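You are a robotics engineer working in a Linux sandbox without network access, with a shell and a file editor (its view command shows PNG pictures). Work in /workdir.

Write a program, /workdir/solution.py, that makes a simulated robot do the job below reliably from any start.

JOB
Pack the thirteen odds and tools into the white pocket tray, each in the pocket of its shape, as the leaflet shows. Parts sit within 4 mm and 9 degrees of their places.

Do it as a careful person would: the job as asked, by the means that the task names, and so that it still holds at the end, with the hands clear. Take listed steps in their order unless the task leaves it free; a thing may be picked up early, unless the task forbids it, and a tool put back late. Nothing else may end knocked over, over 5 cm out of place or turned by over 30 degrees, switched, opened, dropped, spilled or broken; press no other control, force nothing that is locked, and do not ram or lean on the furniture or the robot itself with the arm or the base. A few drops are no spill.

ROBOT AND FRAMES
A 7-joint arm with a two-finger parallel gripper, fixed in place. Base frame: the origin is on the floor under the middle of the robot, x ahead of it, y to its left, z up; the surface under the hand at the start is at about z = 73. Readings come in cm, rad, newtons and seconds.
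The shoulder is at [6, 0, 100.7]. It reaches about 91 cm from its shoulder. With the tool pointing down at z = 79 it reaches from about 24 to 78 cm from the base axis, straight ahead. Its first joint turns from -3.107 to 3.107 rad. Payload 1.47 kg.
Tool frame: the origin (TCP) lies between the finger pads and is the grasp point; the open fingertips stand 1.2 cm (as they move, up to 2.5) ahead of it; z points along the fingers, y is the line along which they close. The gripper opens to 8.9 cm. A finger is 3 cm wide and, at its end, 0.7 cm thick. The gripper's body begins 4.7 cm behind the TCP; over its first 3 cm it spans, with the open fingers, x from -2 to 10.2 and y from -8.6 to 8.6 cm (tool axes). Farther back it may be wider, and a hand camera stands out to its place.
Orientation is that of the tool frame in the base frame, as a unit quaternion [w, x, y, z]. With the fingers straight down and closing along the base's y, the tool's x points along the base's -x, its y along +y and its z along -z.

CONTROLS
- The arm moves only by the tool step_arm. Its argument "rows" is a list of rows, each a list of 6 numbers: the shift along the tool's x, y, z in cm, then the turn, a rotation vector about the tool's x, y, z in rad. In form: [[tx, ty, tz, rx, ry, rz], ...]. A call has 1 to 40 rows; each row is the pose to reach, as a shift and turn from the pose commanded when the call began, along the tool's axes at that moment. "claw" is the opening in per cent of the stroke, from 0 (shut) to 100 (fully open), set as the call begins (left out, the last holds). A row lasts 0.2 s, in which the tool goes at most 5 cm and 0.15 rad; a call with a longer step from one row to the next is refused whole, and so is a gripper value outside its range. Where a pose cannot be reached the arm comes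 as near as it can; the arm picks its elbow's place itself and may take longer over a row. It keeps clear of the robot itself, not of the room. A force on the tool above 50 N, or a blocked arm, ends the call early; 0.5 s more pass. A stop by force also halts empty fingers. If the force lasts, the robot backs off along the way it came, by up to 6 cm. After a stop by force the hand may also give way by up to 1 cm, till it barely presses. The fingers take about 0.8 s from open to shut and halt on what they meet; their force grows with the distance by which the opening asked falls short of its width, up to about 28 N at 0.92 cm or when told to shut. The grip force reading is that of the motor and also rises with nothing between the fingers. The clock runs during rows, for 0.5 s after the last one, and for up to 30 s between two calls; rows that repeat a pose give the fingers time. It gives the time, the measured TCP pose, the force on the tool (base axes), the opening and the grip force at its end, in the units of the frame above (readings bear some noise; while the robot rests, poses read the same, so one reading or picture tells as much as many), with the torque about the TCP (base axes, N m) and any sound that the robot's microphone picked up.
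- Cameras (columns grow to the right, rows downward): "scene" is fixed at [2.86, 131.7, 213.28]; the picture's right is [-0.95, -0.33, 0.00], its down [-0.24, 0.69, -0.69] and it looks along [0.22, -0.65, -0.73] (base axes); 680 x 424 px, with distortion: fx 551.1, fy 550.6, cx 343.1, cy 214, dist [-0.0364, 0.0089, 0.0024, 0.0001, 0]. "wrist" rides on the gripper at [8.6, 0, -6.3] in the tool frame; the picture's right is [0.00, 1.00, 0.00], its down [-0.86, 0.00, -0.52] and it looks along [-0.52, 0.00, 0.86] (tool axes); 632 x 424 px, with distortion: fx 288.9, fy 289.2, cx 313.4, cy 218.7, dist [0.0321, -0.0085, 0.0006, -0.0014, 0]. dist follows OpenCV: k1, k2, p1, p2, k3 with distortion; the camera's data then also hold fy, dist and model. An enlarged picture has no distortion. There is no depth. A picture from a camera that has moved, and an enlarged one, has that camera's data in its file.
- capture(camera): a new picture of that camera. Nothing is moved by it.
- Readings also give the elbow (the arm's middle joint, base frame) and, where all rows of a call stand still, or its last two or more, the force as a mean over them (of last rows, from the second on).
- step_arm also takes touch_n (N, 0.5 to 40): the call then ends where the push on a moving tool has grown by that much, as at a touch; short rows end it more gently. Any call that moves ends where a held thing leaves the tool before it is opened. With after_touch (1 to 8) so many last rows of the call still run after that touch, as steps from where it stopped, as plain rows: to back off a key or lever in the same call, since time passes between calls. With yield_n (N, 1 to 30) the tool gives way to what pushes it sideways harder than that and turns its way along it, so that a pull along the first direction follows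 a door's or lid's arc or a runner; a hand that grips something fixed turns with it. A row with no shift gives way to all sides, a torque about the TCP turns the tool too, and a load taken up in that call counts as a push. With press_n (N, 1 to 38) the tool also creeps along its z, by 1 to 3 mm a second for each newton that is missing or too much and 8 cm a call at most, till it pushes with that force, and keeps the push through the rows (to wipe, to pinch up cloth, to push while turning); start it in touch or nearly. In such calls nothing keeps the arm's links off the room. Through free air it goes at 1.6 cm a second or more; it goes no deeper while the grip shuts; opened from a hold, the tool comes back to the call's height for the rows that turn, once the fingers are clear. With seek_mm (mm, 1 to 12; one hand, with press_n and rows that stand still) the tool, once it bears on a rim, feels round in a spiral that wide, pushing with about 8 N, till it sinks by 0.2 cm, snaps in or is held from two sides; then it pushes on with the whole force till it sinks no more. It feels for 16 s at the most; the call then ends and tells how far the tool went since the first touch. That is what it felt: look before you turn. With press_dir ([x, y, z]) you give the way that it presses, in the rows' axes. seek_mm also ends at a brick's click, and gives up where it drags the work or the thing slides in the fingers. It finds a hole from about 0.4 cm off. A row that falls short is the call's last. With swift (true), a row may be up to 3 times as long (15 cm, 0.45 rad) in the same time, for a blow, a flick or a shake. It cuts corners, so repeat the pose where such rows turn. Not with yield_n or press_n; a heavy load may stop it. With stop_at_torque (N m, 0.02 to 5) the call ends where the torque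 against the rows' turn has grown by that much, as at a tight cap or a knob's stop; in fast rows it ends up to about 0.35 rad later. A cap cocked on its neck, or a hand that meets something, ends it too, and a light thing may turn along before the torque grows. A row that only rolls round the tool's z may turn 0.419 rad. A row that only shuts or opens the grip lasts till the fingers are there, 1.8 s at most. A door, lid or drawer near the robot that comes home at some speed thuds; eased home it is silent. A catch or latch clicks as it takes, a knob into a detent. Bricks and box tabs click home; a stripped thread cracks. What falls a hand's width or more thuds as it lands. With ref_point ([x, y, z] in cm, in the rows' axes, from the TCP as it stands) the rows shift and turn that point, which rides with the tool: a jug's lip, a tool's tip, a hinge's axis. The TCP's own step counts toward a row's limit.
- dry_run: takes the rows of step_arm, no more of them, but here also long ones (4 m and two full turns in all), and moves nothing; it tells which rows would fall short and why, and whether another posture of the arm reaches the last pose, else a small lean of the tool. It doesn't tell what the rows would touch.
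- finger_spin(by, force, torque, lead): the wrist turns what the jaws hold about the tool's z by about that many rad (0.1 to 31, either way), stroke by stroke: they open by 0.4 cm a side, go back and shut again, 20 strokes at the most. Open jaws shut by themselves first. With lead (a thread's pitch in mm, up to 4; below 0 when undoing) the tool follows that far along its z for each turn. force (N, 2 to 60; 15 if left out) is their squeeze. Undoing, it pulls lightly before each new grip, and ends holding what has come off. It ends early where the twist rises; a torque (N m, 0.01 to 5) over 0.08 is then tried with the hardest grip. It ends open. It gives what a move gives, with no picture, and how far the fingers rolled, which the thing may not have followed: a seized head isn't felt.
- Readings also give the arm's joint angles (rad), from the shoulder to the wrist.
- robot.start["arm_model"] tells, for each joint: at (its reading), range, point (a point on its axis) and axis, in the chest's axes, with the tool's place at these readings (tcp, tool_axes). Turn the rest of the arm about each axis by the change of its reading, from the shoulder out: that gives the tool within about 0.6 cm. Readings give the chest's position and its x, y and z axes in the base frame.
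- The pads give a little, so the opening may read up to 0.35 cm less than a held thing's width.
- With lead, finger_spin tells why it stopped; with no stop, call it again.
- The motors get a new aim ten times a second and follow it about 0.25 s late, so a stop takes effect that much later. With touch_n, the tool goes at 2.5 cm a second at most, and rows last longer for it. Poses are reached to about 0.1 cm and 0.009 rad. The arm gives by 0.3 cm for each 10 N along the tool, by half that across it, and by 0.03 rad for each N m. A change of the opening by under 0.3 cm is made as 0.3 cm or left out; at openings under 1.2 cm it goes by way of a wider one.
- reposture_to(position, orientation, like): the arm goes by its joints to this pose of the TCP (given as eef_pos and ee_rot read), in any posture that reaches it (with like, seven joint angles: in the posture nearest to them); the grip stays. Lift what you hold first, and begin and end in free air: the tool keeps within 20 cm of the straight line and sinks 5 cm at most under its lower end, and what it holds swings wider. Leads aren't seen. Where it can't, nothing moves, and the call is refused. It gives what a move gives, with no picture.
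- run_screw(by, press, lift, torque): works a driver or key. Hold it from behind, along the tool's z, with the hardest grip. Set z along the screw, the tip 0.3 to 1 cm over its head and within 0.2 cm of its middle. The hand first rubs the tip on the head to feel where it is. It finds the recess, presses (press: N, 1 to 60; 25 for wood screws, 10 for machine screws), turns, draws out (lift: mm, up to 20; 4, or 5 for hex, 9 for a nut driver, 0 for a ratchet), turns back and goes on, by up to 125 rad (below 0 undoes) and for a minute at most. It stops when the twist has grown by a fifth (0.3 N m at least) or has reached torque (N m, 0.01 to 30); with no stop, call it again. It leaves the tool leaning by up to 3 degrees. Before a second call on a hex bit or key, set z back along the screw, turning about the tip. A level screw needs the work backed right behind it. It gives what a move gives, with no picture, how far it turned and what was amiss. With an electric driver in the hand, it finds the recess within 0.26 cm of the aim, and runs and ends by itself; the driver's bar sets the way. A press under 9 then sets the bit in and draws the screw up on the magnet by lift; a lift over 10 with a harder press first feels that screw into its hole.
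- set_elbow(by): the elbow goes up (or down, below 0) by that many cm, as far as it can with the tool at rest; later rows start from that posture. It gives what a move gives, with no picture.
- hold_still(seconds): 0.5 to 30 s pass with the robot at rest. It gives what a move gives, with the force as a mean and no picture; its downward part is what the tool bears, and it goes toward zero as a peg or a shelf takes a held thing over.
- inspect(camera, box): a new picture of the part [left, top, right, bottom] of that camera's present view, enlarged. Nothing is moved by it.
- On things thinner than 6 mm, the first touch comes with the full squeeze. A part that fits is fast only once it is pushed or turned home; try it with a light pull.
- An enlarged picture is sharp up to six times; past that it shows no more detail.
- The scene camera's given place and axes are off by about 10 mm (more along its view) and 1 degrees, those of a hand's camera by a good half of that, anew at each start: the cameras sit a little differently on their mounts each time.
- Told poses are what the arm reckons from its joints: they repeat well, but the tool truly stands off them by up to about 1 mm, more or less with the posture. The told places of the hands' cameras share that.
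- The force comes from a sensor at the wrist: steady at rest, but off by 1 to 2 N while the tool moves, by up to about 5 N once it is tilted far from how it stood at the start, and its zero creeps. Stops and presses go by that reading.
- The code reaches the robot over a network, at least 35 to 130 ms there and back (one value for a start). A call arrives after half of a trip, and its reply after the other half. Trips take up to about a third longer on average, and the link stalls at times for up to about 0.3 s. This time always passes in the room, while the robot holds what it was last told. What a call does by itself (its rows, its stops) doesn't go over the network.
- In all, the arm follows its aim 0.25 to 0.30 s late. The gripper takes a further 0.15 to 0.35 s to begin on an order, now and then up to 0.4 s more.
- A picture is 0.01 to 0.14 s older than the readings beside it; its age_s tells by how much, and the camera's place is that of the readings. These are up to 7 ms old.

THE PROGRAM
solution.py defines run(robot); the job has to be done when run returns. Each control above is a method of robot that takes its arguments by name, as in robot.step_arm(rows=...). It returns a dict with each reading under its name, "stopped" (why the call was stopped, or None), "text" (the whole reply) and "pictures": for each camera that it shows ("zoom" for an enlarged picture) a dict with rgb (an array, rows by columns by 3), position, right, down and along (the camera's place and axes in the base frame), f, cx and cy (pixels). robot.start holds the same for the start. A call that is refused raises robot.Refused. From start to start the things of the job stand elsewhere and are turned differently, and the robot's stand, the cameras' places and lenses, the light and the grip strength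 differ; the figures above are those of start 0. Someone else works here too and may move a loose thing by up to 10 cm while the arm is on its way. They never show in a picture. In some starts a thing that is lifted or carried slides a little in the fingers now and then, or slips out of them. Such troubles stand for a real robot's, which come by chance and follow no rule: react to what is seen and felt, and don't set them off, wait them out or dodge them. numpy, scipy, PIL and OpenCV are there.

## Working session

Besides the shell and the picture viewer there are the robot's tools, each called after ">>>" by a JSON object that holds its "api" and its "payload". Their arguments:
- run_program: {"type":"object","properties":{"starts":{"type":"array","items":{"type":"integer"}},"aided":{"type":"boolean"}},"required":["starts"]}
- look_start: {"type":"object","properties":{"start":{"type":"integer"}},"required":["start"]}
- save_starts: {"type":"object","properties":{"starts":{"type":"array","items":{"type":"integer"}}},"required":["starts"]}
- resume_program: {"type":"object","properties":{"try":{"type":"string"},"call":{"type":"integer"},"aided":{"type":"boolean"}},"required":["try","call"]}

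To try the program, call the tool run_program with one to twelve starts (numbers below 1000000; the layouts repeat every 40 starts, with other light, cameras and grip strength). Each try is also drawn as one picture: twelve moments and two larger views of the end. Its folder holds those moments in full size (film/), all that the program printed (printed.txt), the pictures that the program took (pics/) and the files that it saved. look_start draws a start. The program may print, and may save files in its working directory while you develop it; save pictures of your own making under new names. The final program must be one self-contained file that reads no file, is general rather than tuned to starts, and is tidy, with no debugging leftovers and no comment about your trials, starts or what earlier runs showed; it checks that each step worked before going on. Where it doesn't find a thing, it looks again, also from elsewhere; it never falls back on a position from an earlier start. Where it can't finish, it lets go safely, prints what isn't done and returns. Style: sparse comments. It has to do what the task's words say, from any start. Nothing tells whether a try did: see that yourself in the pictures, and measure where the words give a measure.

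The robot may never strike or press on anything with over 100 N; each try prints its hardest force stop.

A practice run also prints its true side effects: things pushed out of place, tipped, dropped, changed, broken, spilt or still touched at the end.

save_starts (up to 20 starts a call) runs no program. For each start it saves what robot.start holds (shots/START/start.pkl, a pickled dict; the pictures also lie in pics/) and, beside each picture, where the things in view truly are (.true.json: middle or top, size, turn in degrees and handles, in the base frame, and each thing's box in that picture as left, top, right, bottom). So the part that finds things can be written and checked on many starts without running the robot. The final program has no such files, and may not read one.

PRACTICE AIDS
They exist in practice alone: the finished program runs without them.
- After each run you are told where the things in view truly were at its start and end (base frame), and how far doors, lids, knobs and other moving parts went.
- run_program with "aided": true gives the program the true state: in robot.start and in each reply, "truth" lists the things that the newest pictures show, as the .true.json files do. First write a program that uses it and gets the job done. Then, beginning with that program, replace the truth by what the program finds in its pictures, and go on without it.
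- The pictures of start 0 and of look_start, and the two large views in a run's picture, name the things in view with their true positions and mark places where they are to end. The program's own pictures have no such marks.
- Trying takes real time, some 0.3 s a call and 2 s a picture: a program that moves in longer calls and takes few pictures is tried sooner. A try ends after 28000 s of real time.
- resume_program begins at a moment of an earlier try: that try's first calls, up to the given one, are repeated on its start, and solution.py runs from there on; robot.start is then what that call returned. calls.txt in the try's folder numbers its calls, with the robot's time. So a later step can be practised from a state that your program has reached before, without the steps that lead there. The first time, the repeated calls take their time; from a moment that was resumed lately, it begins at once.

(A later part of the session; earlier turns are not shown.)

```bash
cd /workdir; cat src/f_job.py
```

```text
# ---------------------------------------------------------------- the job

TABLE_GUESS = 73.0
SEEN = 0.36
SURVEY = ((0, 41, 0), (0.35, 38, -0.4), (0.9, 42, -0.3), (0.5, 55, 0.15),
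          (0, 57, 0.24), (-0.5, 55, 0.15), (-0.9, 42, -0.3), (-0.35, 38, -0.4))
SLIDES = ((0, 0), (0.5, 0), (1.1, 0), (0.4, 0.25), (0.4, -0.25), (0.4, 0.6), (0.4, -0.6))
NUDGES = ((0, 0), (0, 0), (0.14, 0), (-0.14, 0), (0, 0.12), (0, -0.12))


def trace(*a):
    pass


class Job:
    def __init__(self, robot):
        self.robot, self.arm, self.scene = robot, Arm(robot), Scene()
        self.held = self.grip = None
        self.sway = self.hunts = 0

    # ------------------------------------------------ getting about

    def load_points(self, opening):
        points = hand_points(round(opening, 1))
        if self.held is None:
            return points
        return np.vstack([points, apply(self.grip, self.held.part.surface[0][::2])])

    def above(self, tool, opening, level):
        """The tool raised till all that it bears is above this level."""
        return shifted(tool, UP * max(0, level - apply(tool, self.load_points(opening))[:, 2].min()))

    def route(self, goal, opening):
        """Polar corners from here to the goal: up, across at a height that clears everything, and down."""
        scene, points = self.scene, self.load_points(max(opening, self.arm.opening))
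        ends = self.arm.polar(), to_polar(goal)
        lowest = [apply(from_polar(end), points)[:, 2].min() - scene.table for end in ends]
        keep_low = self.held and all(item.T is not None for item in scene.items)
        best = None
        for height in (4.2, 6, 8.5, 11, 15)[0 if keep_low else 2:]:
            a, b = (end + np.eye(6)[2] * max(0, height - low) for end, low in zip(ends, lowest))
            for radius in (99, 56, 44):
                corners = [a] + [np.r_[end[0], radius, end[2:]] for end in (a, b) if end[1] > radius] + [b]
                poses = [T for p, q in zip(corners, corners[1:]) for T in between(p, q, 1.5, 0.12)]
                gap = min(min(scene.clearance(apply(T, points), self.held), 4 * strain(T)[0]) for T in poses)
                if any(scene.cluttered(apply(T, points)) for T in poses):
                    gap = min(gap, 0)
                if best is None or gap > best[0] + 0.2:
                    best = gap, [a] + corners + [b, ends[1]]
                if gap > 1.3:
                    return best[1]
        return best[1]

    def travel(self, goal, opening=None):
        arm = self.arm
        if np.linalg.norm(goal[:2, 3] - arm.aim[:2, 3]) < 1.2 and angle_between(goal, arm.aim) < 0.1:
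            guard = {"touch_n": 6} if self.held and goal[2, 3] < arm.aim[2, 3] else {}
            return arm.line(goal, opening=opening, **guard)
        for again in (False, True):
            if again and not self.unwind():
                break
            poses = arm.path(self.route(goal, opening or arm.opening))
            if arm.can_follow(poses):
                return arm.follow(poses, opening)
        return False

    def unwind(self):
        """Takes the arm up into free air and there into its plain posture."""
        arm = self.arm
        polar = arm.polar()
        high = np.array([polar[0], 40, self.scene.table + 35, 0, 0, 0])
        arm.rise(4)
        arm.follow(arm.path(self.route(from_polar(high + np.eye(6)[5] * np.clip(polar[5], -2, 2)), arm.opening)))
        return arm.tool[2, 3] > self.scene.table + 20 and arm.reposture(high)

    def straighten(self):
        if self.arm.joints[5] < 0 or abs(self.arm.joints[4]) > 1.3:
            self.unwind()
        self.arm.raise_elbow()

    def station(self, bearing, radius, lean, height=32):
        return from_polar([bearing, radius, self.scene.table + height, 0, -CAMERA_PITCH - lean, 0])

    def station_over(self, T, height, aside=0, back=0):
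        bearing, radius = to_polar(T)[:2]
        near = np.clip(radius, 34 + back, 60)
        return self.station(bearing + aside / near, near - back, max(-0.55, (radius - near) / 45 - 0.28), height)

    def look(self, box=None):
        view = self.arm.look(box)
        self.mark_known(view)
        return view

    def mark_known(self, view):
        view.known[:] = 0
        if self.scene.leaflet is not None:
            view.cover(view.known, apply(self.scene.leaflet, LEAFLET.points))
        view.cover(view.known, apply(self.scene.tray, TRAY_BULK.points))
        view.odds_cache.clear()

    def zoom(self, view, points):
        uv = view.project(points)
        half = np.clip(np.abs(uv - uv.mean(0)).max(0) + 15, view.size / 11, view.size / 2)
        middle = np.clip(uv.mean(0), half, view.size - half)
        return self.look([*(middle - half), *(middle + half)])

    def look_twice(self, view):
        """This view and one from beside it, so that heights can be told."""
        arm, scene = self.arm, self.scene
        level = self.above(arm.aim, arm.opening, scene.table + 8.5)
        goals = [shifted(level, 8 * side * unit(arm.aim[:3, 1] * (1, 1, 0))) for side in (1, -1)]
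        goal = min(goals, key=lambda T: scene.room_cost(T, arm.opening) + posture_cost(T)
                   + 0.01 * np.linalg.norm((T - scene.tray)[:2, 3]))
        poses = straight(arm.aim, level, 2) + straight(level, goal, 2)
        if scene.room_cost(goal, arm.opening) < np.inf and arm.can_follow(poses) and arm.follow(poses):
            return [view, self.look()]
        return [view]

    # ------------------------------------------------ the first look round

    def survey(self):
        arm, scene = self.arm, self.scene
        start = [View(picture) for picture in self.robot.start["pictures"].values()]
        scene.tray = upright(best_tray(find_tray(view, TABLE_GUESS) for view in start).T, TABLE_GUESS)
        high = arm.polar()
        high[1:3] = min(high[1], 45), max(high[2], scene.table + 31)
        arm.follow(arm.path([high]), STROKE, settle=0)
        views = self.look_round(to_polar(scene.tray)[0])
        fit = best_tray(find_tray(view, scene.table) for view in views[::4])
        if fit.support < 0.5:
            views += self.look_round(-to_polar(scene.tray)[0])
            fit = best_tray(find_tray(view, scene.table) for view in views)
        if fit.support < 0.5:
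            return False
        scene.tray = upright(fit.T, scene.table)
        close = self.calibrate(views)
        for view in views + close:
            view.pose = view.told @ arm.fix
            self.mark_known(view)
        scene.leaflet = find_leaflet(views, scene.tray)
        for view in views + close:
            self.mark_known(view)
        parts = dict.fromkeys(item.part for item in scene.items)
        self.assign([lead for part in parts for view in views for lead in self.scan(view, part)], scene.items)
        for view in close:
            self.refresh([view])
        for item in scene.items:
            if item.T is None:
                self.hunt(item, fallen=False)
        scene.map_table(views)
        return True

    def look_round(self, bearing):
        views = []
        for turn, radius, lean in SURVEY:
            self.arm.follow(self.arm.path([to_polar(self.station(bearing + turn, radius, lean))]))
            if not views:
                self.arm.raise_elbow()
            views.append(self.arm.look())
        return views

    def calibrate(self, views):
        """Looks at the tray from four sides to learn how the camera really sits on the hand."""
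        arm, scene = self.arm, self.scene
        for _ in range(3):
            bearing, radius = to_polar(scene.tray)[:2]
            close = []
            for twist, height, lean in ((-2.2, 14, 0), (-1.1, 18, 0.3), (1.1, 18, 0.3), (2.2, 14, 0)):
                T = from_polar([bearing, radius - 2, scene.table + height, 0, 0, twist]) @ pose(turn=(0, lean, 0))
                arm.follow(arm.path([to_polar(T)]))
                close.append(arm.look())
            sightings = []
            for view in views + close:
                fit = Fit(scene.tray)
                for reach in (1.2, 0.2):
                    fit = fit_pose([view], TRAY, fit.T, (2, 2, 2, 0.03, 0.03, 0.05), reach)
                if fit.support > 0.6 and fit.seen > 180:
                    sightings.append((view, fit.T))
            if sum(view in close for view, _ in sightings) >= 3:
                arm.fix, scene.tray, left = calibrate(sightings, scene.tray)
                arm.mount = frame(*np.mean([inv(view.reading) @ view.told for view in close], 0)[:3].T)
                trace('calibrated', arm.fix[:3, 3].round(2), scene.tray[:3, 3].round(2), left.round(2))
                if np.sort(left)[-2] < 0.25:
                    break
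            arm.follow(arm.path([to_polar(self.station(bearing, radius - 6, 0))]))
            views = [arm.look()]
            scene.tray = upright(find_tray(views[0], scene.table).T, scene.table)
        return close

    def scan(self, view, part, fallen=False):
        """Looks for the part all over the picture; gives leads as (rating, part, pose)."""
        scene, tumbles = self.scene, UPRIGHT + part.tumbles() * fallen
        centre = view.on_level([view.centre], scene.table)[0]
        fits = search(view, part, scene.table, centre, 42, scene.things() + [(TRAY_BULK, scene.tray)], tumbles)
        if fallen:
            fits += [fit for fit in search_tray(view, part, scene.tray, scene.things())
                     if scene.over_tray(apply(fit.T, part.middle), 3)]
        return [(fit.rating * min(1, fit.visible + 0.2), part, fit.T) for fit in fits]

    def assign(self, leads, items, least=SEEN):
        """Gives the best leads to those of the items that are lost."""
        scene = self.scene
        for rating, part, T in sorted(leads, key=lambda lead: -lead[0]):
            middle = apply(T, part.middle)
            item = next((item for item in items if item.part is part and item.T is None), None)
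            if (item and np.linalg.norm(middle - scene.tray[:3, 3]) < 62
                    and rating > least + 0.25 * sum(np.linalg.norm(middle - lead) < 2 for lead in item.false_leads)
                    and all(shape.distance(apply(inv(P), middle[None]))[0] > 0.6 for shape, P in scene.things())):
                item.put(T, rating > 0.6)
                trace('found', item.name, round(rating, 2), middle.round(1), T[2, :3].round(1))

    # ------------------------------------------------ keeping track

    def sight_tray(self, views):
        """Brings the tray's pose up to date. None if too little of it shows, False if it isn't where it was."""
        scene = self.scene
        fit = fit_pose(views, TRAY, scene.tray, (0.5, 0.5, 0.08, 0.004, 0.004, 0.05), 0.35, scene.things())
        if fit.seen < 60:
            return None
        if fit.support < 0.5:
            trace('tray lost', round(fit.support, 2), fit.seen)
            return False
        scene.move_tray(upright(fit.T, scene.table))
        return fit

    def regain_tray(self):
        scene = self.scene
        for aside, back in ((0, 0), (12, 6), (-12, 6)):
            self.travel(self.station_over(scene.tray, 24, aside, back))
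            view = self.arm.look()
            if self.held:
                view.cover(view.blind, apply(view.tool @ self.grip, self.held.part.points))
            fit = find_tray(view, scene.table, scene.load())
            trace('tray again', round(fit.support, 2), fit.seen, (fit.T - scene.tray)[:3, 3].round(1))
            if fit.support > 0.5:
                scene.move_tray(upright(fit.T, scene.table))
                return True
        return False

    def sight(self, views, item, thorough):
        """The best fit of the item where it should be, or else near there; None if it can't be seen from here."""
        scene, part, view = self.scene, item.part, views[0]
        things = scene.things(item) + [(TRAY_BULK, scene.tray)]
        mask = masked(view, things, apply(item.T, part.middle))
        if judge(view, part, Fit(item.T), mask).visible < 0.5:
            return None
        plain = [view.without(TRAY.rims(scene.tray)) for view in views] if scene.near_tray(item) else views
        fit = (fit_in_depth(plain, part, item.T, things) if len(views) > 1
               else fit_pose(plain, part, item.T, LYING, 0.4, things))
        fit.rating = max(judge(view, part, fit, mask).rating, 0.8 * fit.support * item.sure)
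        if fit.rating > SEEN + 0.1:
            return fit
        fits = search(view, part, scene.table, item.T[:3, 3], 15, things, UPRIGHT + part.tumbles() * thorough)
        if len(views) > 1:
            leads = sorted(search_tray(view, part, scene.tray, scene.things(item)), key=lambda lead: -lead.rating)
            fits += [judge(view, part, fit_in_depth(plain, part, lead.T, things), mask) for lead in leads[:2]]
        return max([fit] + fits, key=lambda fit: fit.rating)

    def refresh(self, views, first=None):
        """Checks the tray and the loose parts near the hand; the first counts as lost if it isn't there."""
        scene = self.scene
        if self.sight_tray(views) is False:
            self.regain_tray()
            return False
        for item in sorted(scene.items, key=lambda item: item is not first):
            if item.T is None or item.packed or item is self.held:
                continue
            if item is not first and np.linalg.norm((item.T - views[0].tool)[:2, 3]) > 24:
                continue
            fit = self.sight(views if item is first else views[:1], item, item is first)
            trace('sight', item.name, fit and (round(fit.rating, 2), round(fit.support, 2), round(fit.visible, 2), (fit.T - item.T)[:3, 3].round(2))) if item is first or fit and (fit.rating < SEEN + 0.1 or np.linalg.norm((fit.T - item.T)[:3, 3]) > 1) else 0
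            if fit and fit.rating > SEEN - 0.1 * (item.sure and np.linalg.norm((fit.T - item.T)[:3, 3]) < 0.5):
                item.put(fit.T, item.sure or item is first)
            elif item is first:
                item.false_leads.append(apply(item.T, item.part.middle))
                item.T = None
        return True

    def look_closely(self, item, view):
        """Reads from an enlarged picture which way up and round the part is, if that is open. True if it did."""
        part, scene = item.part, self.scene
        facing = abs(unit(view.eye - apply(item.T, part.middle)) @ item.T[:3, 2])
        ends, marks = not item.ends_read and facing > 0.4, part.marks and not item.marks_read and item.T[2, 2] > 0.9
        if not (ends or marks):
            return False
        view = self.zoom(view, apply(item.T, part.points))
        T = fit_pose([view], part, item.T, LYING, 0.15, scene.things(item) + [(TRAY_BULK, scene.tray)]).T
        if ends:
            T, item.ends_read = read_ends(view, part, T), True
        if part.marks and T[2, 2] > 0.9:
            T, item.marks_read = read_marks(view, part, T), True
        item.T = item.last = T
        return True

    def hunt(self, item, fallen=True):
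< truncated lines 298-307 >
...          self.travel(station, STROKE)
            view = self.look()
            if self.sight_tray([view]) is False:
                self.regain_tray()
            leads += self.scan(view, item.part, fallen)
            self.assign(leads, [item], SEEN + 0.1)
            if item.T is not None:
                return True
        self.assign(leads, [item], 0.2)
        if item.T is None:
            item.false_leads.clear()
        return item.T is not None

    # ------------------------------------------------ taking a part

    def choose(self, item):
        arm, scene = self.arm, self.scene
        for again in (False, True):
            move = None
            for moves in (scene.moves_home(item, arm.aim), scene.moves_aside(item, arm.aim)):
                for move in itertools.islice(moves, 8):
                    pick, place = move.pick(item.T), scene.target(move) @ move.hand
                    if arm.can_follow(arm.path(to_polar(shifted(T, z * UP)) for T, z in
                                               ((pick, 7), (pick, 0), (pick, 5), (place, 5), (place, 0)))):
                        trace('move', item.name, move.home, round(move.cost, 1), move.skew, to_polar(pick).round(2), to_polar(place).round(2))
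                        return move
            if again or move is None or not self.unwind():
                trace('no move', item.name, item.T[:3, 3].round(1), item.T[2, :3].round(2))
                return None

    def close_in(self, item):
        """Brings the open fingers just over the part, as often as it takes; returns the move that then holds."""
        scene, part = self.scene, item.part
        move, low, stuck = None, False, False
        for _ in range(10):
            move, planned = move or self.choose(item), item.T
            top = apply(planned, part.points)[:, 2].max()
            if move:
                level = top + 0.8 if low else max(top + 2, scene.table + 8.5)
                arrived = self.travel(self.above(move.pick(planned), move.opening, level), move.opening)
            elif stuck:
                if not (part is BRUSH and item.T[2, 2] < 0.7 and self.drag(item, tipping=True)):
                    self.drag(item, tipping=False)
                return None
            else:
                arrived, low, stuck = self.travel(self.station_over(planned, 14), STROKE), False, True
            if not arrived:
                move, low = None, False
                continue
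            views = [self.look()]
            if not low and scene.near_tray(item):
                views = self.look_twice(views[0])
            if not self.refresh(views, item):
                move, low = None, False
            elif item.T is None or len(views) > 1 and self.accept(item, views[-1]):
                return None
            elif (self.look_closely(item, views[-1]) or move is None
                  or np.linalg.norm((item.T - planned)[:3, 3]) > 1 or angle_between(item.T, planned) > 0.15
                  or not low and self.note_roll(item, views[0])):
                move, low = None, False
            elif item.roll and not scene.near_tray(item) and self.drag(item, tipping=True):
                return None
            elif scene.pick_cost(item, item.T, move)[0] == np.inf:
                move, low = None, True
            elif low:
                return move
            else:
                low = True
        return None

    def note_roll(self, item, view):
        """Reads whether the screwdriver has rolled, unless that can't be put right; True if this is news."""
        before = item.roll
        item.roll = read_roll(view, item.T) if item.part is SCREWDRIVER and item.times_rolled < 8 else 0
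        item.times_rolled += item.roll != 0
        return bool(item.roll) != bool(before)

    def drag(self, item, tipping):
        """Draws the part a little way, or tips it over, with the shut fingertips; False if there is no way to."""
        arm = self.arm
        for tool, way in self.scene.drags(item, arm.aim, tipping)[:6]:
            if self.travel(shifted(tool, 2 * UP), 0):
                trace('drag', item.name, way.round(1))
                arm.line(shifted(tool, -0.8 * UP), step=0.3, touch_n=3)
                arm.line(shifted(arm.aim, way), step=0.4, press_n=4, press_dir=(-arm.aim[2, :3]).tolist())
                arm.rise(7)
                item.T, item.roll = None, 0
                return True
        return False

    def take(self, item, move):
        """Goes down and grips; True if the fingers then hold the part."""
        arm = self.arm
        pick = move.pick(item.T)
        arm.line(shifted(pick, UP * (arm.aim - pick)[2, 3]), settle=0)
        down = arm.line(pick, step=0.4, touch_n=5)
        if not down and (arm.tool - pick)[2, 3] < 0.5:
            down = arm.rise(0.15)
        trace('down', down, (arm.tool - pick)[:3, 3].round(2))
        if down:
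            arm.slipped_at = None
            arm.grip(0)
            trace('gripped', arm.opening, move.width)
            least = min(move.width, np.ptp(item.part.body, axis=1) @ np.abs(move.hand[:3, 1]))
            if least - 0.55 < arm.opening < move.width + 0.4:
                move.width = min(move.width, arm.opening + 0.2)
                self.sight_grip(self.look(), item, move)
                return True
            arm.grip(move.opening)
        self.back_off(item)
        return False

    def sight_grip(self, view, item, move):
        """Notes how the part sits in the fingers, which have centred it and turned it into line."""
        part, pads = item.part, pad_frame(view.tool, move.width)
        T = view.tool @ inv(move.hand)
        off = apply(move.swung(item.T), part.middle) - apply(T, part.middle)
        T = shifted(T, off - pads[:3, 1] * (off @ pads[:3, 1]))
        turn, lean = np.abs(move.skew)
        spread = (0.08 + 0.3 * turn + lean, 0.03, 0.04 + lean, 0.004, 0.005 + 0.2 * lean, 0.005)
        fit = fit_pose([view], part, T, spread, 0.2 + 0.3 * turn + lean, base=pads)
        trace('in hand', round(fit.support, 2), fit.seen, (fit.T - T)[:3, 3].round(2), turn_of(fit.T @ inv(T)).round(3))
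        self.held, self.grip = item, inv(view.tool) @ (fit.T if fit.support > 0.4 else T)
        self.sway = np.linalg.norm(view.tool[:2, 2])

    def back_off(self, item):
        level = max(apply(item.T, item.part.points)[:, 2].max() + 1.5, self.scene.table + 8.5)
        self.arm.line(self.above(self.arm.aim, self.arm.opening, level), step=1.2)

    # ------------------------------------------------ setting it down

    def holds(self, move):
        return self.arm.opening > move.width - 0.7 and self.arm.slipped_at is None

    def sight_held(self, view):
        """Checks whether the part has sunk in the fingers, or swung round the pads."""
        part, T, pads = self.held.part, view.tool @ self.grip, pad_frame(view.tool, self.arm.opening)
        aside = 0.03 + 0.3 * (self.sway + np.linalg.norm(view.tool[:2, 2]))
        best = fit_pose([view], part, T, (0.03, 0.02, 0.02, 0.003, 0.005, 0.003), 0.1).support
        trace('held', round(best, 2))
        for drop, pitch in SLIDES:
            if best > (0.42 if pitch else 0.75):
                break
            guess = pads @ pose((0, 0, -drop), (0, pitch, 0)) @ inv(pads) @ T
            spread = (aside + 0.2, 0.015, 0.4, 0.003, 0.12, 0.003) if pitch else (aside, 0.015, 0.4, 0.003, 0.015, 0.003)
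            fit = fit_pose([view], part, guess, spread, 0.3, base=pads)
            sunk = (apply(T, part.middle) - apply(fit.T, part.middle))[2]
            if fit.support > best + 0.25 or fit.support > best + 0.1 and sunk > 0.12 and not pitch:
                best, self.grip = fit.support, inv(view.tool) @ fit.T
                trace('  slid', round(best, 2), (apply(inv(pads) @ fit.T, part.middle) - apply(inv(pads) @ T, part.middle)).round(2), turn_of(inv(pads) @ fit.T @ inv(T) @ pads).round(3))
        self.held.T = self.held.last = view.tool @ self.grip

    def deliver(self, item, move):
        """Carries the part over its target, lines it up by sight and lowers it; True if it went down all the way."""
        arm, scene = self.arm, self.scene
        floor = scene.table + TRAY_TOP if move.home else apply(move.target, item.part.points)[:, 2].min()
        nudges, gap = list(NUDGES), 2.0 if all(other.T is not None for other in scene.items) else 6.0
        goal = scene.target(move) @ inv(self.grip)
        for _ in range(14):
            arrived = self.travel(self.above(goal, move.width, floor + gap))
            if not self.holds(move) or not nudges or arm.stopped:
                return False
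            view = self.look()
            self.sight_held(view)
            tray = self.sight_tray([view])
            if move.home and not tray:
                if not self.regain_tray():
                    return False
                goal, gap = scene.target(move) @ inv(self.grip), 2.0
                continue
            target = tray.T @ move.target if move.home else move.target
            goal = target @ inv(self.grip)
            raised = scene.headroom(goal, move.width, move.home)
            if posture_cost(goal) + scene.place_cost(item, goal, move, 0.2) == np.inf:
                trace('no room', round(raised, 2))
                return False
            miss = np.linalg.norm((apply(target, item.part.points) - apply(item.T, item.part.points))[:, :2], axis=1).max()
            trace('line up', round(miss, 2), round(tray.support, 2) if tray else tray)
            if not arrived or miss > 0.3 or gap > 1:
                gap = 0.5 if miss < 1.5 else 2.0
                continue
            end = shifted(goal, np.r_[(goal[:2, :2] @ nudges.pop(0)), raised])
            arm.line(self.above(end, move.width, floor + 0.4), settle=1)
            arm.line(end, step=0.14, touch_n=4)
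            short = (arm.tool - end)[2, 3]
            trace('lowered', round(short, 2), bool(arm.stopped), 'to seat', round(raised, 2), (arm.tool - end)[:2, 3].round(2))
            item.T = item.last = arm.tool @ self.grip
            entered = item.part.depth - raised - short
            if not move.home or entered > (0.2 if short < 0.35 else 0.45 * item.part.depth):
                return self.holds(move)
        return False

    def set_down(self, item, move, origin):
        """Puts a part that can't be delivered back where it lay, or failing that straight down."""
        arm = self.arm
        if not self.deliver(item, Move(move.hand, move.width, move.skew, origin)) and self.holds(move):
            goal = self.above(shifted(arm.aim, np.r_[(origin @ move.hand - arm.aim)[:2, 3], -99]), move.width, self.scene.table)
            self.travel(shifted(goal, 4 * UP))
            arm.line(shifted(arm.aim, UP * (goal - arm.aim)[2, 3]), step=0.3, touch_n=3)
            item.T = item.last = arm.tool @ self.grip

    def accept(self, item, view):
        """Counts the part as packed if it lies in its pocket, the right way round."""
        scene = self.scene
        if scene.is_home(item):
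            self.look_closely(item, view)
        item.packed = scene.is_home(item)
        if item.packed:
            item.T = item.last = scene.seat(item)
        return item.packed

    def seated(self, views, item):
        """Whether the pictures show the part home in its pocket; if not, notes where it is."""
        scene, part = self.scene, item.part
        seat, things = scene.seat(item), scene.things(item) + [(TRAY_BULK, scene.tray)]

        def rated(prior, spread, reach):
            fit = fit_pose(views, part, prior, spread, reach, things)
            return max(judge(view, part, fit, masked(view, things, apply(fit.T, part.middle)), scene.table + TRAY_TOP).rating
                       for view in views), settle(part, fit.T)

        rating, T = rated(seat, SEATED, 0.25)
        trace('seated', item.name, round(rating, 2), (T - seat)[:3, 3].round(2))
        for lift in (0, 0.5, 1) if rating < 0.5 else ():
            other = rated(shifted(seat, lift * part.depth * UP), ASKEW, 0.5)
            if other[0] > max(rating + 0.1, 0.48):
                rating, T = other
                trace('  askew', round(rating, 2), (T - seat)[:3, 3].round(2), turn_of(inv(seat) @ T).round(2))
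        item.T = item.last = T
        if rating > 0.4:
            return self.accept(item, views[-1])
        item.T, item.packed = None, False
        return False

    def check(self, item):
        views = self.look_twice(self.look())
        if self.sight_tray(views) is False and self.regain_tray():
            views = self.look_twice(self.look())
        return self.seated(views, item)

    def carry(self, item, move):
        """Takes the part to its target, lets go, and sees what became of it."""
        arm, origin = self.arm, move.swung(item.T)
        delivered = self.deliver(item, move)
        if not delivered and self.holds(move):
            item.failed_picks.append(origin @ move.hand)
            self.set_down(item, move, origin)
        slipped = not self.holds(move)
        self.held = None
        if slipped:
            trace('slipped', item.name)
            item.T = item.last = (arm.tool if arm.slipped_at is None else arm.slipped_at) @ self.grip
        if slipped or origin[2, 2] < 0.9:
            item.doubt()
        arm.grip(move.width + 1.0)
        self.back_off(item)
        if move.home and (delivered or np.linalg.norm((item.T - self.scene.target(move))[:2, 3]) < 2):
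            self.check(item)
        elif slipped:
            item.T = None

    def pack(self, item):
        vain_hunts = 0
        for _ in range(14):
            if item.packed or vain_hunts == 2:
                return
            self.straighten()
            if item.T is None and not self.hunt(item):
                vain_hunts += 1
            elif move := self.close_in(item):
                if self.take(item, move):
                    self.carry(item, move)
                else:
                    item.failed_picks.append(move.pick(item.T))

    def inspect(self):
        """Looks over the packed tray once more."""
        self.straighten()
        for _ in range(2):
            views = []
            for aside in (-6, 6):
                self.travel(self.station_over(self.scene.tray, 18, aside), STROKE)
                views.append(self.look())
            if self.sight_tray(views) or not self.regain_tray():
                break
        for item in self.scene.items:
            if item.packed:
                self.seated(views, item)

    def run(self):
        items = self.scene.items
        if not self.survey():
            print("Not done: the tray isn't to be found.")
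            return
        for _ in range(2):
            for item in items:
                self.pack(item)
            self.inspect()
            if all(item.packed for item in items):
                return
        print("Not done:", ", ".join(item.name for item in items if not item.packed))


def run(robot):
    Job(robot).run()
```

```bash
cd /workdir; cat src/e_plan.py; sed -n 295,310p src/f_job.py
```

```text
# ---------------------------------------------------------------- where things are, and how to take them

TILTS = (0, 0.25, 0.5, 0.78, 1.03, -0.25, -0.54, -0.79)
SKEWS = ((0, 0), (0, 0.22), (0, -0.22), (0.35, 0), (-0.35, 0), (0.7, 0), (-0.7, 0))
PAD_GAP = 0.2


@functools.lru_cache(None)
def hand_points(opening):
    """Points on the outside of the fingers, and with a margin those of the gripper, its camera and the wrist."""
    tip = tip_depth(opening)
    profile = ((0, 0), (0, 0.7), (1.3, 0), (1.3, 1.05), (2.5, 1.05), (3.6, 1.1), (4.4, 1.9), (5.3, 3.9), (6, 4.9), (7.5, 4.9))
    points = [(x, side * (opening / 2 + out), tip - back)
              for back, out in profile for x in (-1.5, -0.5, 0.5, 1.5) for side in (1, -1)]
    points += itertools.product((-2.7, 2.7), (-4.5, -2.2, 0, 2.2, 4.5), (-4.5, -6.5))
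    points += itertools.product((4.5, 6.2, 8, 9.5, 11), (-1.8, 0, 1.8), (-5.2, -9))
    return np.vstack([points] + [ring(5.2, z, 14) for z in (-9, -11.5, -14, -17, -20, -23)])


def strain(tool):
    """The reach that is left at this pose, how far the last joint is turned, and where the joint before it can be."""
    flange = tool[:3, 3] - 24.7 * tool[:3, 2]
    back = SHOULDER - flange
    local = back @ tool[:3, :3]
    span = np.hypot(np.hypot(*local[:2]) - 7.6, local[2])
    elbow = (0.55 * back + UP * np.sqrt(max(0, 32.4 ** 2 - span ** 2 / 4))) @ tool[:3, :3]
    return 64.9 - span, abs(heading(-elbow)), flange + np.outer((7.6, -7.6), tool[:3, :2] @ unit(elbow[:2]))


def posture_cost(tool):
    spare, twist, _ = strain(tool)
    spare = min(spare, strain(shifted(tool, 8 * UP))[0])
    camera = np.hypot(*(apply(tool, (10, 0, -7)) - SHOULDER)[:2])
    if spare < 0.6 or twist > 2.9:
        return np.inf
    return 0.5 * max(0, 4 - spare) + 3 * max(0, twist - 2.4) + 0.4 * max(0, 18 - camera)


def closing_axes(part, up, tight):
    """Nearly level directions in the part's frame across which it can be gripped, each with its width."""
    size = np.r_[(part.body[:, 1] - part.body[:, 0])[:2], part.high[2] - part.low[2]]
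    if part.kind == "block":
        axes = [(np.eye(3)[k], size[k]) for k in range(part.turns == 1, 3) if abs(up[k]) < 0.45]
    elif part.kind == "drum" and abs(up[2]) > 0.9:
        axes = [(axis, size[1]) for axis in ring(1, 0, 24)[:12:1 + tight]]
    else:
        side = unit(np.cross(part.axis, up))
        axes = [(apply(pose(turn=lean * part.axis), side), size[1]) for lean in (0, 0.22, -0.22)[:1 + 2 * part.turns]]
        axes += [(UP, size[2])] * bool(tight and abs(up[2]) < 0.45)
    return [(sign * axis, width) for axis, width in axes for sign in (1, -1)]


def seat_fingers(part, axes, width, floors, aside):
    """Where the fingers cover most of the part while their tips stay above both floors.

    axes: the tool's, in the part's frame. floors: up direction, least height, and the cost of going lower.
    aside: how far off the middle they have to be. Returns the tool's pose in the part's frame and what the hold costs.
    """
    middle, size = part.body.mean(1), part.body[:, 1] - part.body[:, 0]
    by_ends = abs(axes[2, 1]) > 0.7
    middle[2] = part.middle[2] if by_ends else middle[2]
    size = size * (np.abs(axes[:, 1]) < 0.5 if part.kind == "block" or by_ends else part.axis)
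    face = ((np.arange(60)[:, None] + 0.5) * (0.819173, 0.671044, 0.549700) % 1 - 0.5) * size @ axes[:, ::2]
    tips = np.dstack(np.meshgrid(aside or np.arange(-2, 2.1, 0.25), np.arange(-2.5, 2.5, 0.08))).reshape(-1, 2)
    cover = (np.clip((1.5 - np.abs(face[:, 0] - tips[:, :1])) / 0.3, 0, 1)
             * np.clip((tips[:, 1:] - face[:, 1]) / 0.4, 0, 1) * (tips[:, 1:] - face[:, 1] < 3.3))
    share = cover.mean(1)
    off_centre = np.linalg.norm(cover @ face, axis=1) / (cover.sum(1) + 1e-9)
    cost = np.where(share > 0.13, 1 - np.sqrt(share), np.inf) + 0.1 * off_centre + 0.03 * np.abs(tips[:, 0])
    places = middle + tips @ axes[:, ::2].T
    for up, least, price in floors:
        lowest = places @ up - 1.5 * abs(axes[:, 0] @ up) - (width / 2 + 0.7) * abs(axes[:, 1] @ up)
        cost += price * np.maximum(0, least - lowest)
    best = cost.argmin()
    return frame(*axes.T, places[best] - axes[:, 2] * tip_depth(width)), 4 * cost[best]


class Item:
    """One part of the job. T is its pose, None while it is lost; once it is known for sure, its outline will do."""

    def __init__(self, name, part, x, y, turn):
        self.name, self.part = name, part
        self.seat = pose((x, y, TRAY_TOP - part.depth), (0, 0, turn))
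        self.T = self.last = None
        self.packed = self.marks_read = self.sure = False
        self.ends_read = True
        self.roll = self.times_rolled = 0
        self.false_leads, self.failed_picks = [], []

    def put(self, T, sure):
        if self.T is None or np.linalg.norm((T - self.T)[:3, 3]) > 1:
            self.marks_read = False
        self.T = self.last = settle(self.part, T)
        self.sure = sure

    def doubt(self):
        """Forgets what only a close look can tell, as after a fall."""
        self.packed = self.marks_read = self.sure = False
        self.ends_read = self.part.inlay is None

    def seats(self):
        count = self.part.repeats if self.marks_read else self.part.turns or 24
        return [self.seat @ pose(turn=(0, 0, 2 * PI * k / count)) for k in range(count)]


class Move:
    """A way to take a part and set it down. hand: the tool in the part's frame; target: in the tray's if home.

    skew: how far the hand comes in turned and leaning against the part's sides, where it can't come in square.
    """

    def __init__(self, hand, width, skew, target=None, home=False):
        self.hand, self.width, self.skew, self.target, self.home = hand, width, skew, target, home
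        self.span = width / np.cos(skew[0]) + 3 * abs(np.tan(skew[0])) + 1.5 * abs(skew[1])
        self.opening = self.span + 1.0

    def swung(self, T, share=1.0):
        """The part's pose once the closing fingers have turned it into line with them."""
        tool = T @ self.hand
        pivot = apply(tool, (0, 0, tip_depth(self.width)))
        turn = self.skew[0] * UP + self.skew[1] * np.cross(tool[:3, 1], UP)
        return pose(pivot + 0.6 * abs(self.skew[1]) * UP, turn * share) @ shifted(T, -pivot)

    def pick(self, T):
        return self.swung(T) @ self.hand


class Scene:
    def __init__(self):
        self.items = [Item(*step) for step in STEPS]
        self.tray = self.leaflet = None
        self.clutter = self.room = np.zeros(PLAN.shape[:2], np.uint8)

    @property
    def table(self):
        return self.tray[2, 3]

    def move_tray(self, T):
        for item in self.items:
            if item.packed:
                item.T = T @ inv(self.tray) @ item.T
        self.tray = T

    def load(self):
        return [(item.part, inv(self.tray) @ item.T) for item in self.items if item.packed]

    def target(self, move):
        return self.tray @ move.target if move.home else move.target

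    def seat(self, item):
        return min((self.tray @ seat for seat in item.seats()), key=lambda T: angle_between(T, item.T))

    def is_home(self, item):
        part, T, seat = item.part, item.T, self.seat(item)
        off = apply(T, part.middle) - apply(seat, part.middle)
        lift = off[2] + np.abs(T[2, :2]) @ part.high[:2]
        return np.hypot(*off[:2]) < 0.35 and lift < 0.65 * part.depth and angle_between(T, seat) < 0.2

    def map_table(self, views):
        """Notes the room among the parts, and what else lies about on the table."""
        self.clutter, self.room = find_clutter(views, self.tray), np.zeros(PLAN.shape[:2], np.uint8)
        outlines = [footprint(shape, T) for shape, T in self.things() + [(TRAY_BULK, self.tray)] if shape is not LEAFLET]
        cv2.fillConvexPoly(self.room, cv2.convexHull(np.vstack(outlines)), 1)
        for outline in outlines:
            cv2.fillConvexPoly(self.clutter, outline, 0)
            cv2.polylines(self.clutter, [outline], True, 0, 11)
        self.clutter = cv2.dilate(self.clutter, np.ones((5, 5), np.uint8))

    def things(self, but=None):
        things = [(item.part, item.T) for item in self.items if item.T is not None and item is not but]
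        return things + ([] if self.leaflet is None else [(LEAFLET, self.leaflet)])

    def over_tray(self, point, margin=0.0):
        return (np.abs(apply(inv(self.tray), point)[:2]) < np.array([15, 10.5]) + margin).all()

    def near_tray(self, item):
        """Whether the part may be resting on the tray."""
        return TRAY_BULK.distance(apply(inv(self.tray) @ item.T, item.part.points) * (1, 1, 0)).min() < 0.1

    def clearance(self, points, but=None, table=True):
        """The least distance, up to 3, from these points to anything; they may come near the table and the tray's top."""
        local = apply(inv(self.tray), points)
        over, beside = local[:, 2] - TRAY_TOP, (np.abs(local[:, :2]) - TRAY_BULK.high[:2]).max(1)
        least = min(3.0, local[:, 2].min() + 0.8 if table else 3.0, np.maximum(beside, over + 0.8 * (over > 0.03)).min())
        for shape, T in self.things(but):
            local = apply(inv(T), points)
            local = local[((local > shape.low - 3) & (local < shape.high + 3)).all(1)]
            if len(local):
                least = min(least, shape.distance(local).min() - 0.5 * (shape is LEAFLET))
        return least

    def headroom(self, tool, width, home):
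        """How far above this pose the tool must stay for the fingertips to keep off the tray or the table."""
        tips = apply(tool, hand_points(round(width, 1)))[:, 2].min()
        return max(-0.1, self.table + TRAY_TOP * home + 0.1 - tips)

    def room_cost(self, tool, opening, but=None):
        wrist = np.vstack([ring(5, -3, 8), -6 * UP])
        points = np.vstack([apply(tool, hand_points(round(opening, 1))), *(wrist + joint for joint in strain(tool)[2])])
        gap = self.clearance(points, but)
        return np.inf if gap < 0.2 else 3 * max(0, 0.9 - gap) + 1.5 * self.cluttered(points)

    def cluttered(self, points):
        column, row = plan_cell(points[points[:, 2] < self.table + 7.7]).T
        return self.clutter[row, column].any()

    def free_spots(self, item):
        """Places near the arm where the part can be set down on the bare table."""
        radius = np.linalg.norm(PLAN - SHOULDER[:2], axis=2)
        taken = np.uint8((self.clutter > 0) | (self.room == 0))
        for shape, T in self.things(item) + [(TRAY_BULK, self.tray)]:
            cv2.fillConvexPoly(taken, footprint(shape, T), 1)
        free = cv2.distanceTransform(1 - taken, cv2.DIST_L2, 5) / 2
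        worth = (np.minimum(free, item.part.radius + 6) - 0.03 * np.linalg.norm(PLAN - item.T[:2, 3], axis=2)
                 - 0.4 * np.maximum(0, np.abs(radius - 47) - 12) - 99 * (free < 3.5))
        spots = []
        for _ in range(5):
            spots.append(PLAN[np.unravel_index(worth.argmax(), worth.shape)])
            worth[np.linalg.norm(PLAN - spots[-1], axis=2) < 7] = -999
        return [np.r_[spot, self.table] for spot in spots]

    def moves_home(self, item, present):
        seats = [(0.0, self.tray @ seat) for seat in item.seats() if item.T[2, 2] > 0.7 and not item.roll]
        return self.moves(item, item.T, seats, True, present)

    def moves_aside(self, item, present):
        """Moves to the table that leave the part better placed: upright, or else a step nearer to that."""
        part, up = item.part, item.T[2, :3]
        spots = list(enumerate(self.free_spots(item)))
        ahead = heading((self.tray @ item.seat)[:3, 0])
        standing, headlong = ([(0.4 * k + 0.6 * abs(yaw), part.resting(turn_of(pose(turn=(0, 0, ahead + yaw)) @ T), spot))
                               for k, spot in spots for yaw in np.arange(-5, 7) * PI / 6]
                              for T in (np.eye(4), pose(turn=(PI, 0, 0))))
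        sides = [unit(up * (1, 1, 0))] if part.kind == "drum" and abs(up[2]) < 0.9 else ring(1, 0, 4)
        lying = [(0.4 * k, part.resting(turn_of(pose(turn=UP * (heading(spot - SHOULDER) + yaw))
                                                @ inv(frame(-UP, np.cross(UP, side), side, 0))), spot))
                 for k, spot in spots for yaw in (-1.57, -1.05, 1.05, 1.57) for side in sides
                 if up[2] < 0.7 and part.turns != 1]
        useful = {}
        for tight in (False, True):
            yield from self.moves(item, item.T, standing[::1 + 2 * tight], False, present, tight)
            for move in self.moves(item, item.T, lying, False, present, tight):
                if id(move.target) not in useful:
                    useful[id(move.target)] = any(self.moves(item, move.target, standing, False, present))
                if useful[id(move.target)]:
                    yield move
        if up[2] < -0.7:
            yield from self.moves(item, item.T, headlong[::3], False, present, True)

    def moves(self, item, T, targets, home, present, tight=False):
        """Ways to bring the part from the pose T to one of the targets, given as (cost, pose); cheapest first.

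        tight: also by poorer holds, which keep the fingers off what is near the part.
        """
        part, up, middle = item.part, T[2, :3], apply(T, item.part.middle)
        floors = [self.table] * (not self.over_tray(middle)) + [self.table + TRAY_TOP] * int(self.over_tray(middle, 4))
        floors += [floors[-1] + 0.8, floors[-1] + 1.6] * tight
        skews = [(turn, lean) for turn, lean in SKEWS if (not turn or part.turns == 1) and (not lean or part.kind == "block")]
        drop_price = 50 if not home else 1.5 if part is MARKER else 0.8  # the marker rolls if it falls far
        options, holds = [], {}
        for (axis, width), tilt, floor, aside in itertools.product(closing_axes(part, up, tight), TILTS, floors,
                                                                   (0, 0.9, -0.9, 1.8, -1.8)[:1 + 4 * tight]):
            down = unit(axis * (axis @ up) - up)
            z = down * np.cos(tilt) + np.cross(axis, down) * np.sin(tilt)
            axes = np.column_stack([np.cross(axis, z), axis, z])
            for extra, target in targets:
                end_up = target[2, :3]
                end_tilt, end_lean = np.arctan2(axes[:, 0] @ end_up, -z @ end_up), abs(axis @ end_up)
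                if end_lean > (0.3 if part.kind == "rod" and not home else 0.05) or not -0.85 < end_tilt < 1.1:
                    continue
                key = (floor, aside, *axes.round(3).ravel(), *end_up.round(3))
                if key not in holds:
                    end_floor = self.table + TRAY_TOP * home + PAD_GAP - target[2, 3]
                    hand, cost = seat_fingers(part, axes, width, [(up, floor + 0.3 - T[2, 3], 50),
                                                                  (end_up, end_floor, drop_price)], aside)
                    holds[key] = hand, [(cost + np.abs(skew) @ (6, 24) + posture_cost(pick) + 0.2 * angle_between(present, pick)
                                         + 1.5 * sum(angle_between(failed, pick) < 0.2 for failed in item.failed_picks), skew)
                                        for skew in skews for pick in [Move(hand, width, skew).pick(T)]]
                hand, picks = holds[key]
                if min(picks)[0] < 30:
                    place = target @ hand
                    cost = (extra + posture_cost(place) + 0.1 * width + 0.1 * angle_between(T @ hand, place) + 16 * end_lean
                            + sum(abs(t) * (2.5 if t < 0 else 1.5) for t in (tilt, end_tilt)))
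                    options += [(cost + more, Move(hand, width, skew, target, home)) for more, skew in picks
                                if cost + more < 30]
        options.sort(key=lambda option: option[0])
        ready, picks = [], {}
        for cost, move in options + [(np.inf, None)]:
            while ready and ready[0][0] <= cost:
                yield ready.pop(0)[1]
            if move is None:
                return
            key = id(move.hand), move.skew
            if key not in picks:
                picks[key] = self.pick_cost(item, T, move)
            more, move.opening = picks[key]
            if more < np.inf:
                more += self.place_cost(item, move.target @ move.hand, move, 0.35)
            if more < np.inf and (home or self.clearance(apply(move.target, part.surface[0]), item) > 0.7):
                move.cost = cost + more
                move.target = inv(self.tray) @ move.target if home else move.target
                ready = sorted(ready + [(cost + more, move)], key=lambda option: option[0])

    def place_cost(self, item, tool, move, least):
        """What letting go at this pose costs; by then the part has to be at least so deep in its pocket."""
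        raised = self.headroom(tool, move.width, move.home)
        if move.home and item.part.depth - raised < least:
            return np.inf
        return self.room_cost(shifted(tool, raised * UP), move.width + 1.0, item)

    def pick_cost(self, item, T, move):
        """What closing in on the part costs, and how wide to open for it."""
        if any(move.skew) and min(self.clearance(apply(move.swung(T, share), item.part.surface[0]), item)
                                  for share in (0.5, 1)) < 0.4:
            return np.inf, STROKE
        plays = np.array([0.7] if move.skew[1] else [2.4, 1.6, 1.0])
        return min((self.room_cost(move.pick(T), opening, None if T is item.T else item) + 0.4 * k, opening)
                   for k, opening in enumerate(np.minimum(move.span + plays, STROKE)))

    def drags(self, item, present, tipping):
        """Ways to draw the part into the open by its top, or to tip it by its edge: the tool's pose and the stroke."""
        points = apply(item.T, item.part.surface[0])
        height = points[:, 2].max()
        top, sides = points[points[:, 2] > height - 0.3], points[points[:, 2] > points[:, 2].min() + 0.6]
        top = np.r_[top[np.linalg.norm(top - top.mean(0), axis=1).argmin(), :2], height + tip_depth(0)]
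        ways, leads, turns = ring(3.5, 0, 16), (0, 0.5), np.arange(4) * PI / 2
        if tipping:
            across = unit(np.cross(UP, item.T[:3, 0]))
            top += across * ((apply(item.T, item.part.middle) - top) @ across)
            ways = [2.1 * side * across for side in (1, -1) if side * item.roll >= 0 or item.roll > 1]
            ways = [way for way in ways if self.clearance(sides + way, item, False) > 0.3]
            leads, turns = [0.9 if not item.roll else 0.65 if item.roll > 1 else 0.4], turns[1::2]
        options = []
        for way in ways:
            gain = sum(self.clearance(sides + share * way, item, False) for share in (0.3, 0.6, 1))
            gain += 2 * self.room[tuple(plan_cell(top + 2 * way)[::-1])]
            for turn, lead, tilt in itertools.product(turns, leads, (0, 0.4)):
                outward = np.cross(unit((top - SHOULDER) * (1, 1, 0)), UP)
                tool = pose(top + lead * unit(way), tilt * outward) @ pose(turn=(0, 0, heading(way) + turn)) @ pose(turn=(PI, 0, 0))
                cost = sum(posture_cost(T) + self.room_cost(T, 0, item) for T in (tool, shifted(tool, way)))
                if cost < np.inf:
                    options.append((cost - gain + abs(np.sin(turn)) + 8 * tilt + 0.2 * angle_between(present, tool), tool, way))
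        return [option[1:] for option in sorted(options, key=lambda option: option[0])]
        return True

    def hunt(self, item, fallen=True):
        """Looks for a lost part, first near where it was, then everywhere; in the end a faint lead will do."""
        scene, leads = self.scene, []
        if fallen:
            item.doubt()
        self.hunts += 1
        bearing = to_polar(scene.tray)[0] + 0.12 * (self.hunts % 3 - 1)
        stations = [self.station_over(T, 25, aside, back) for T in (item.last, scene.tray) if fallen and T is not None
                    for aside, back in ((0, 0), (7, 8), (-7, 8))]
        for station in stations + [self.station(bearing + turn, radius, lean, 29) for turn, radius, lean in SURVEY]:
            self.travel(station, STROKE)
            view = self.look()
            if self.sight_tray([view]) is False:
                self.regain_tray()
```

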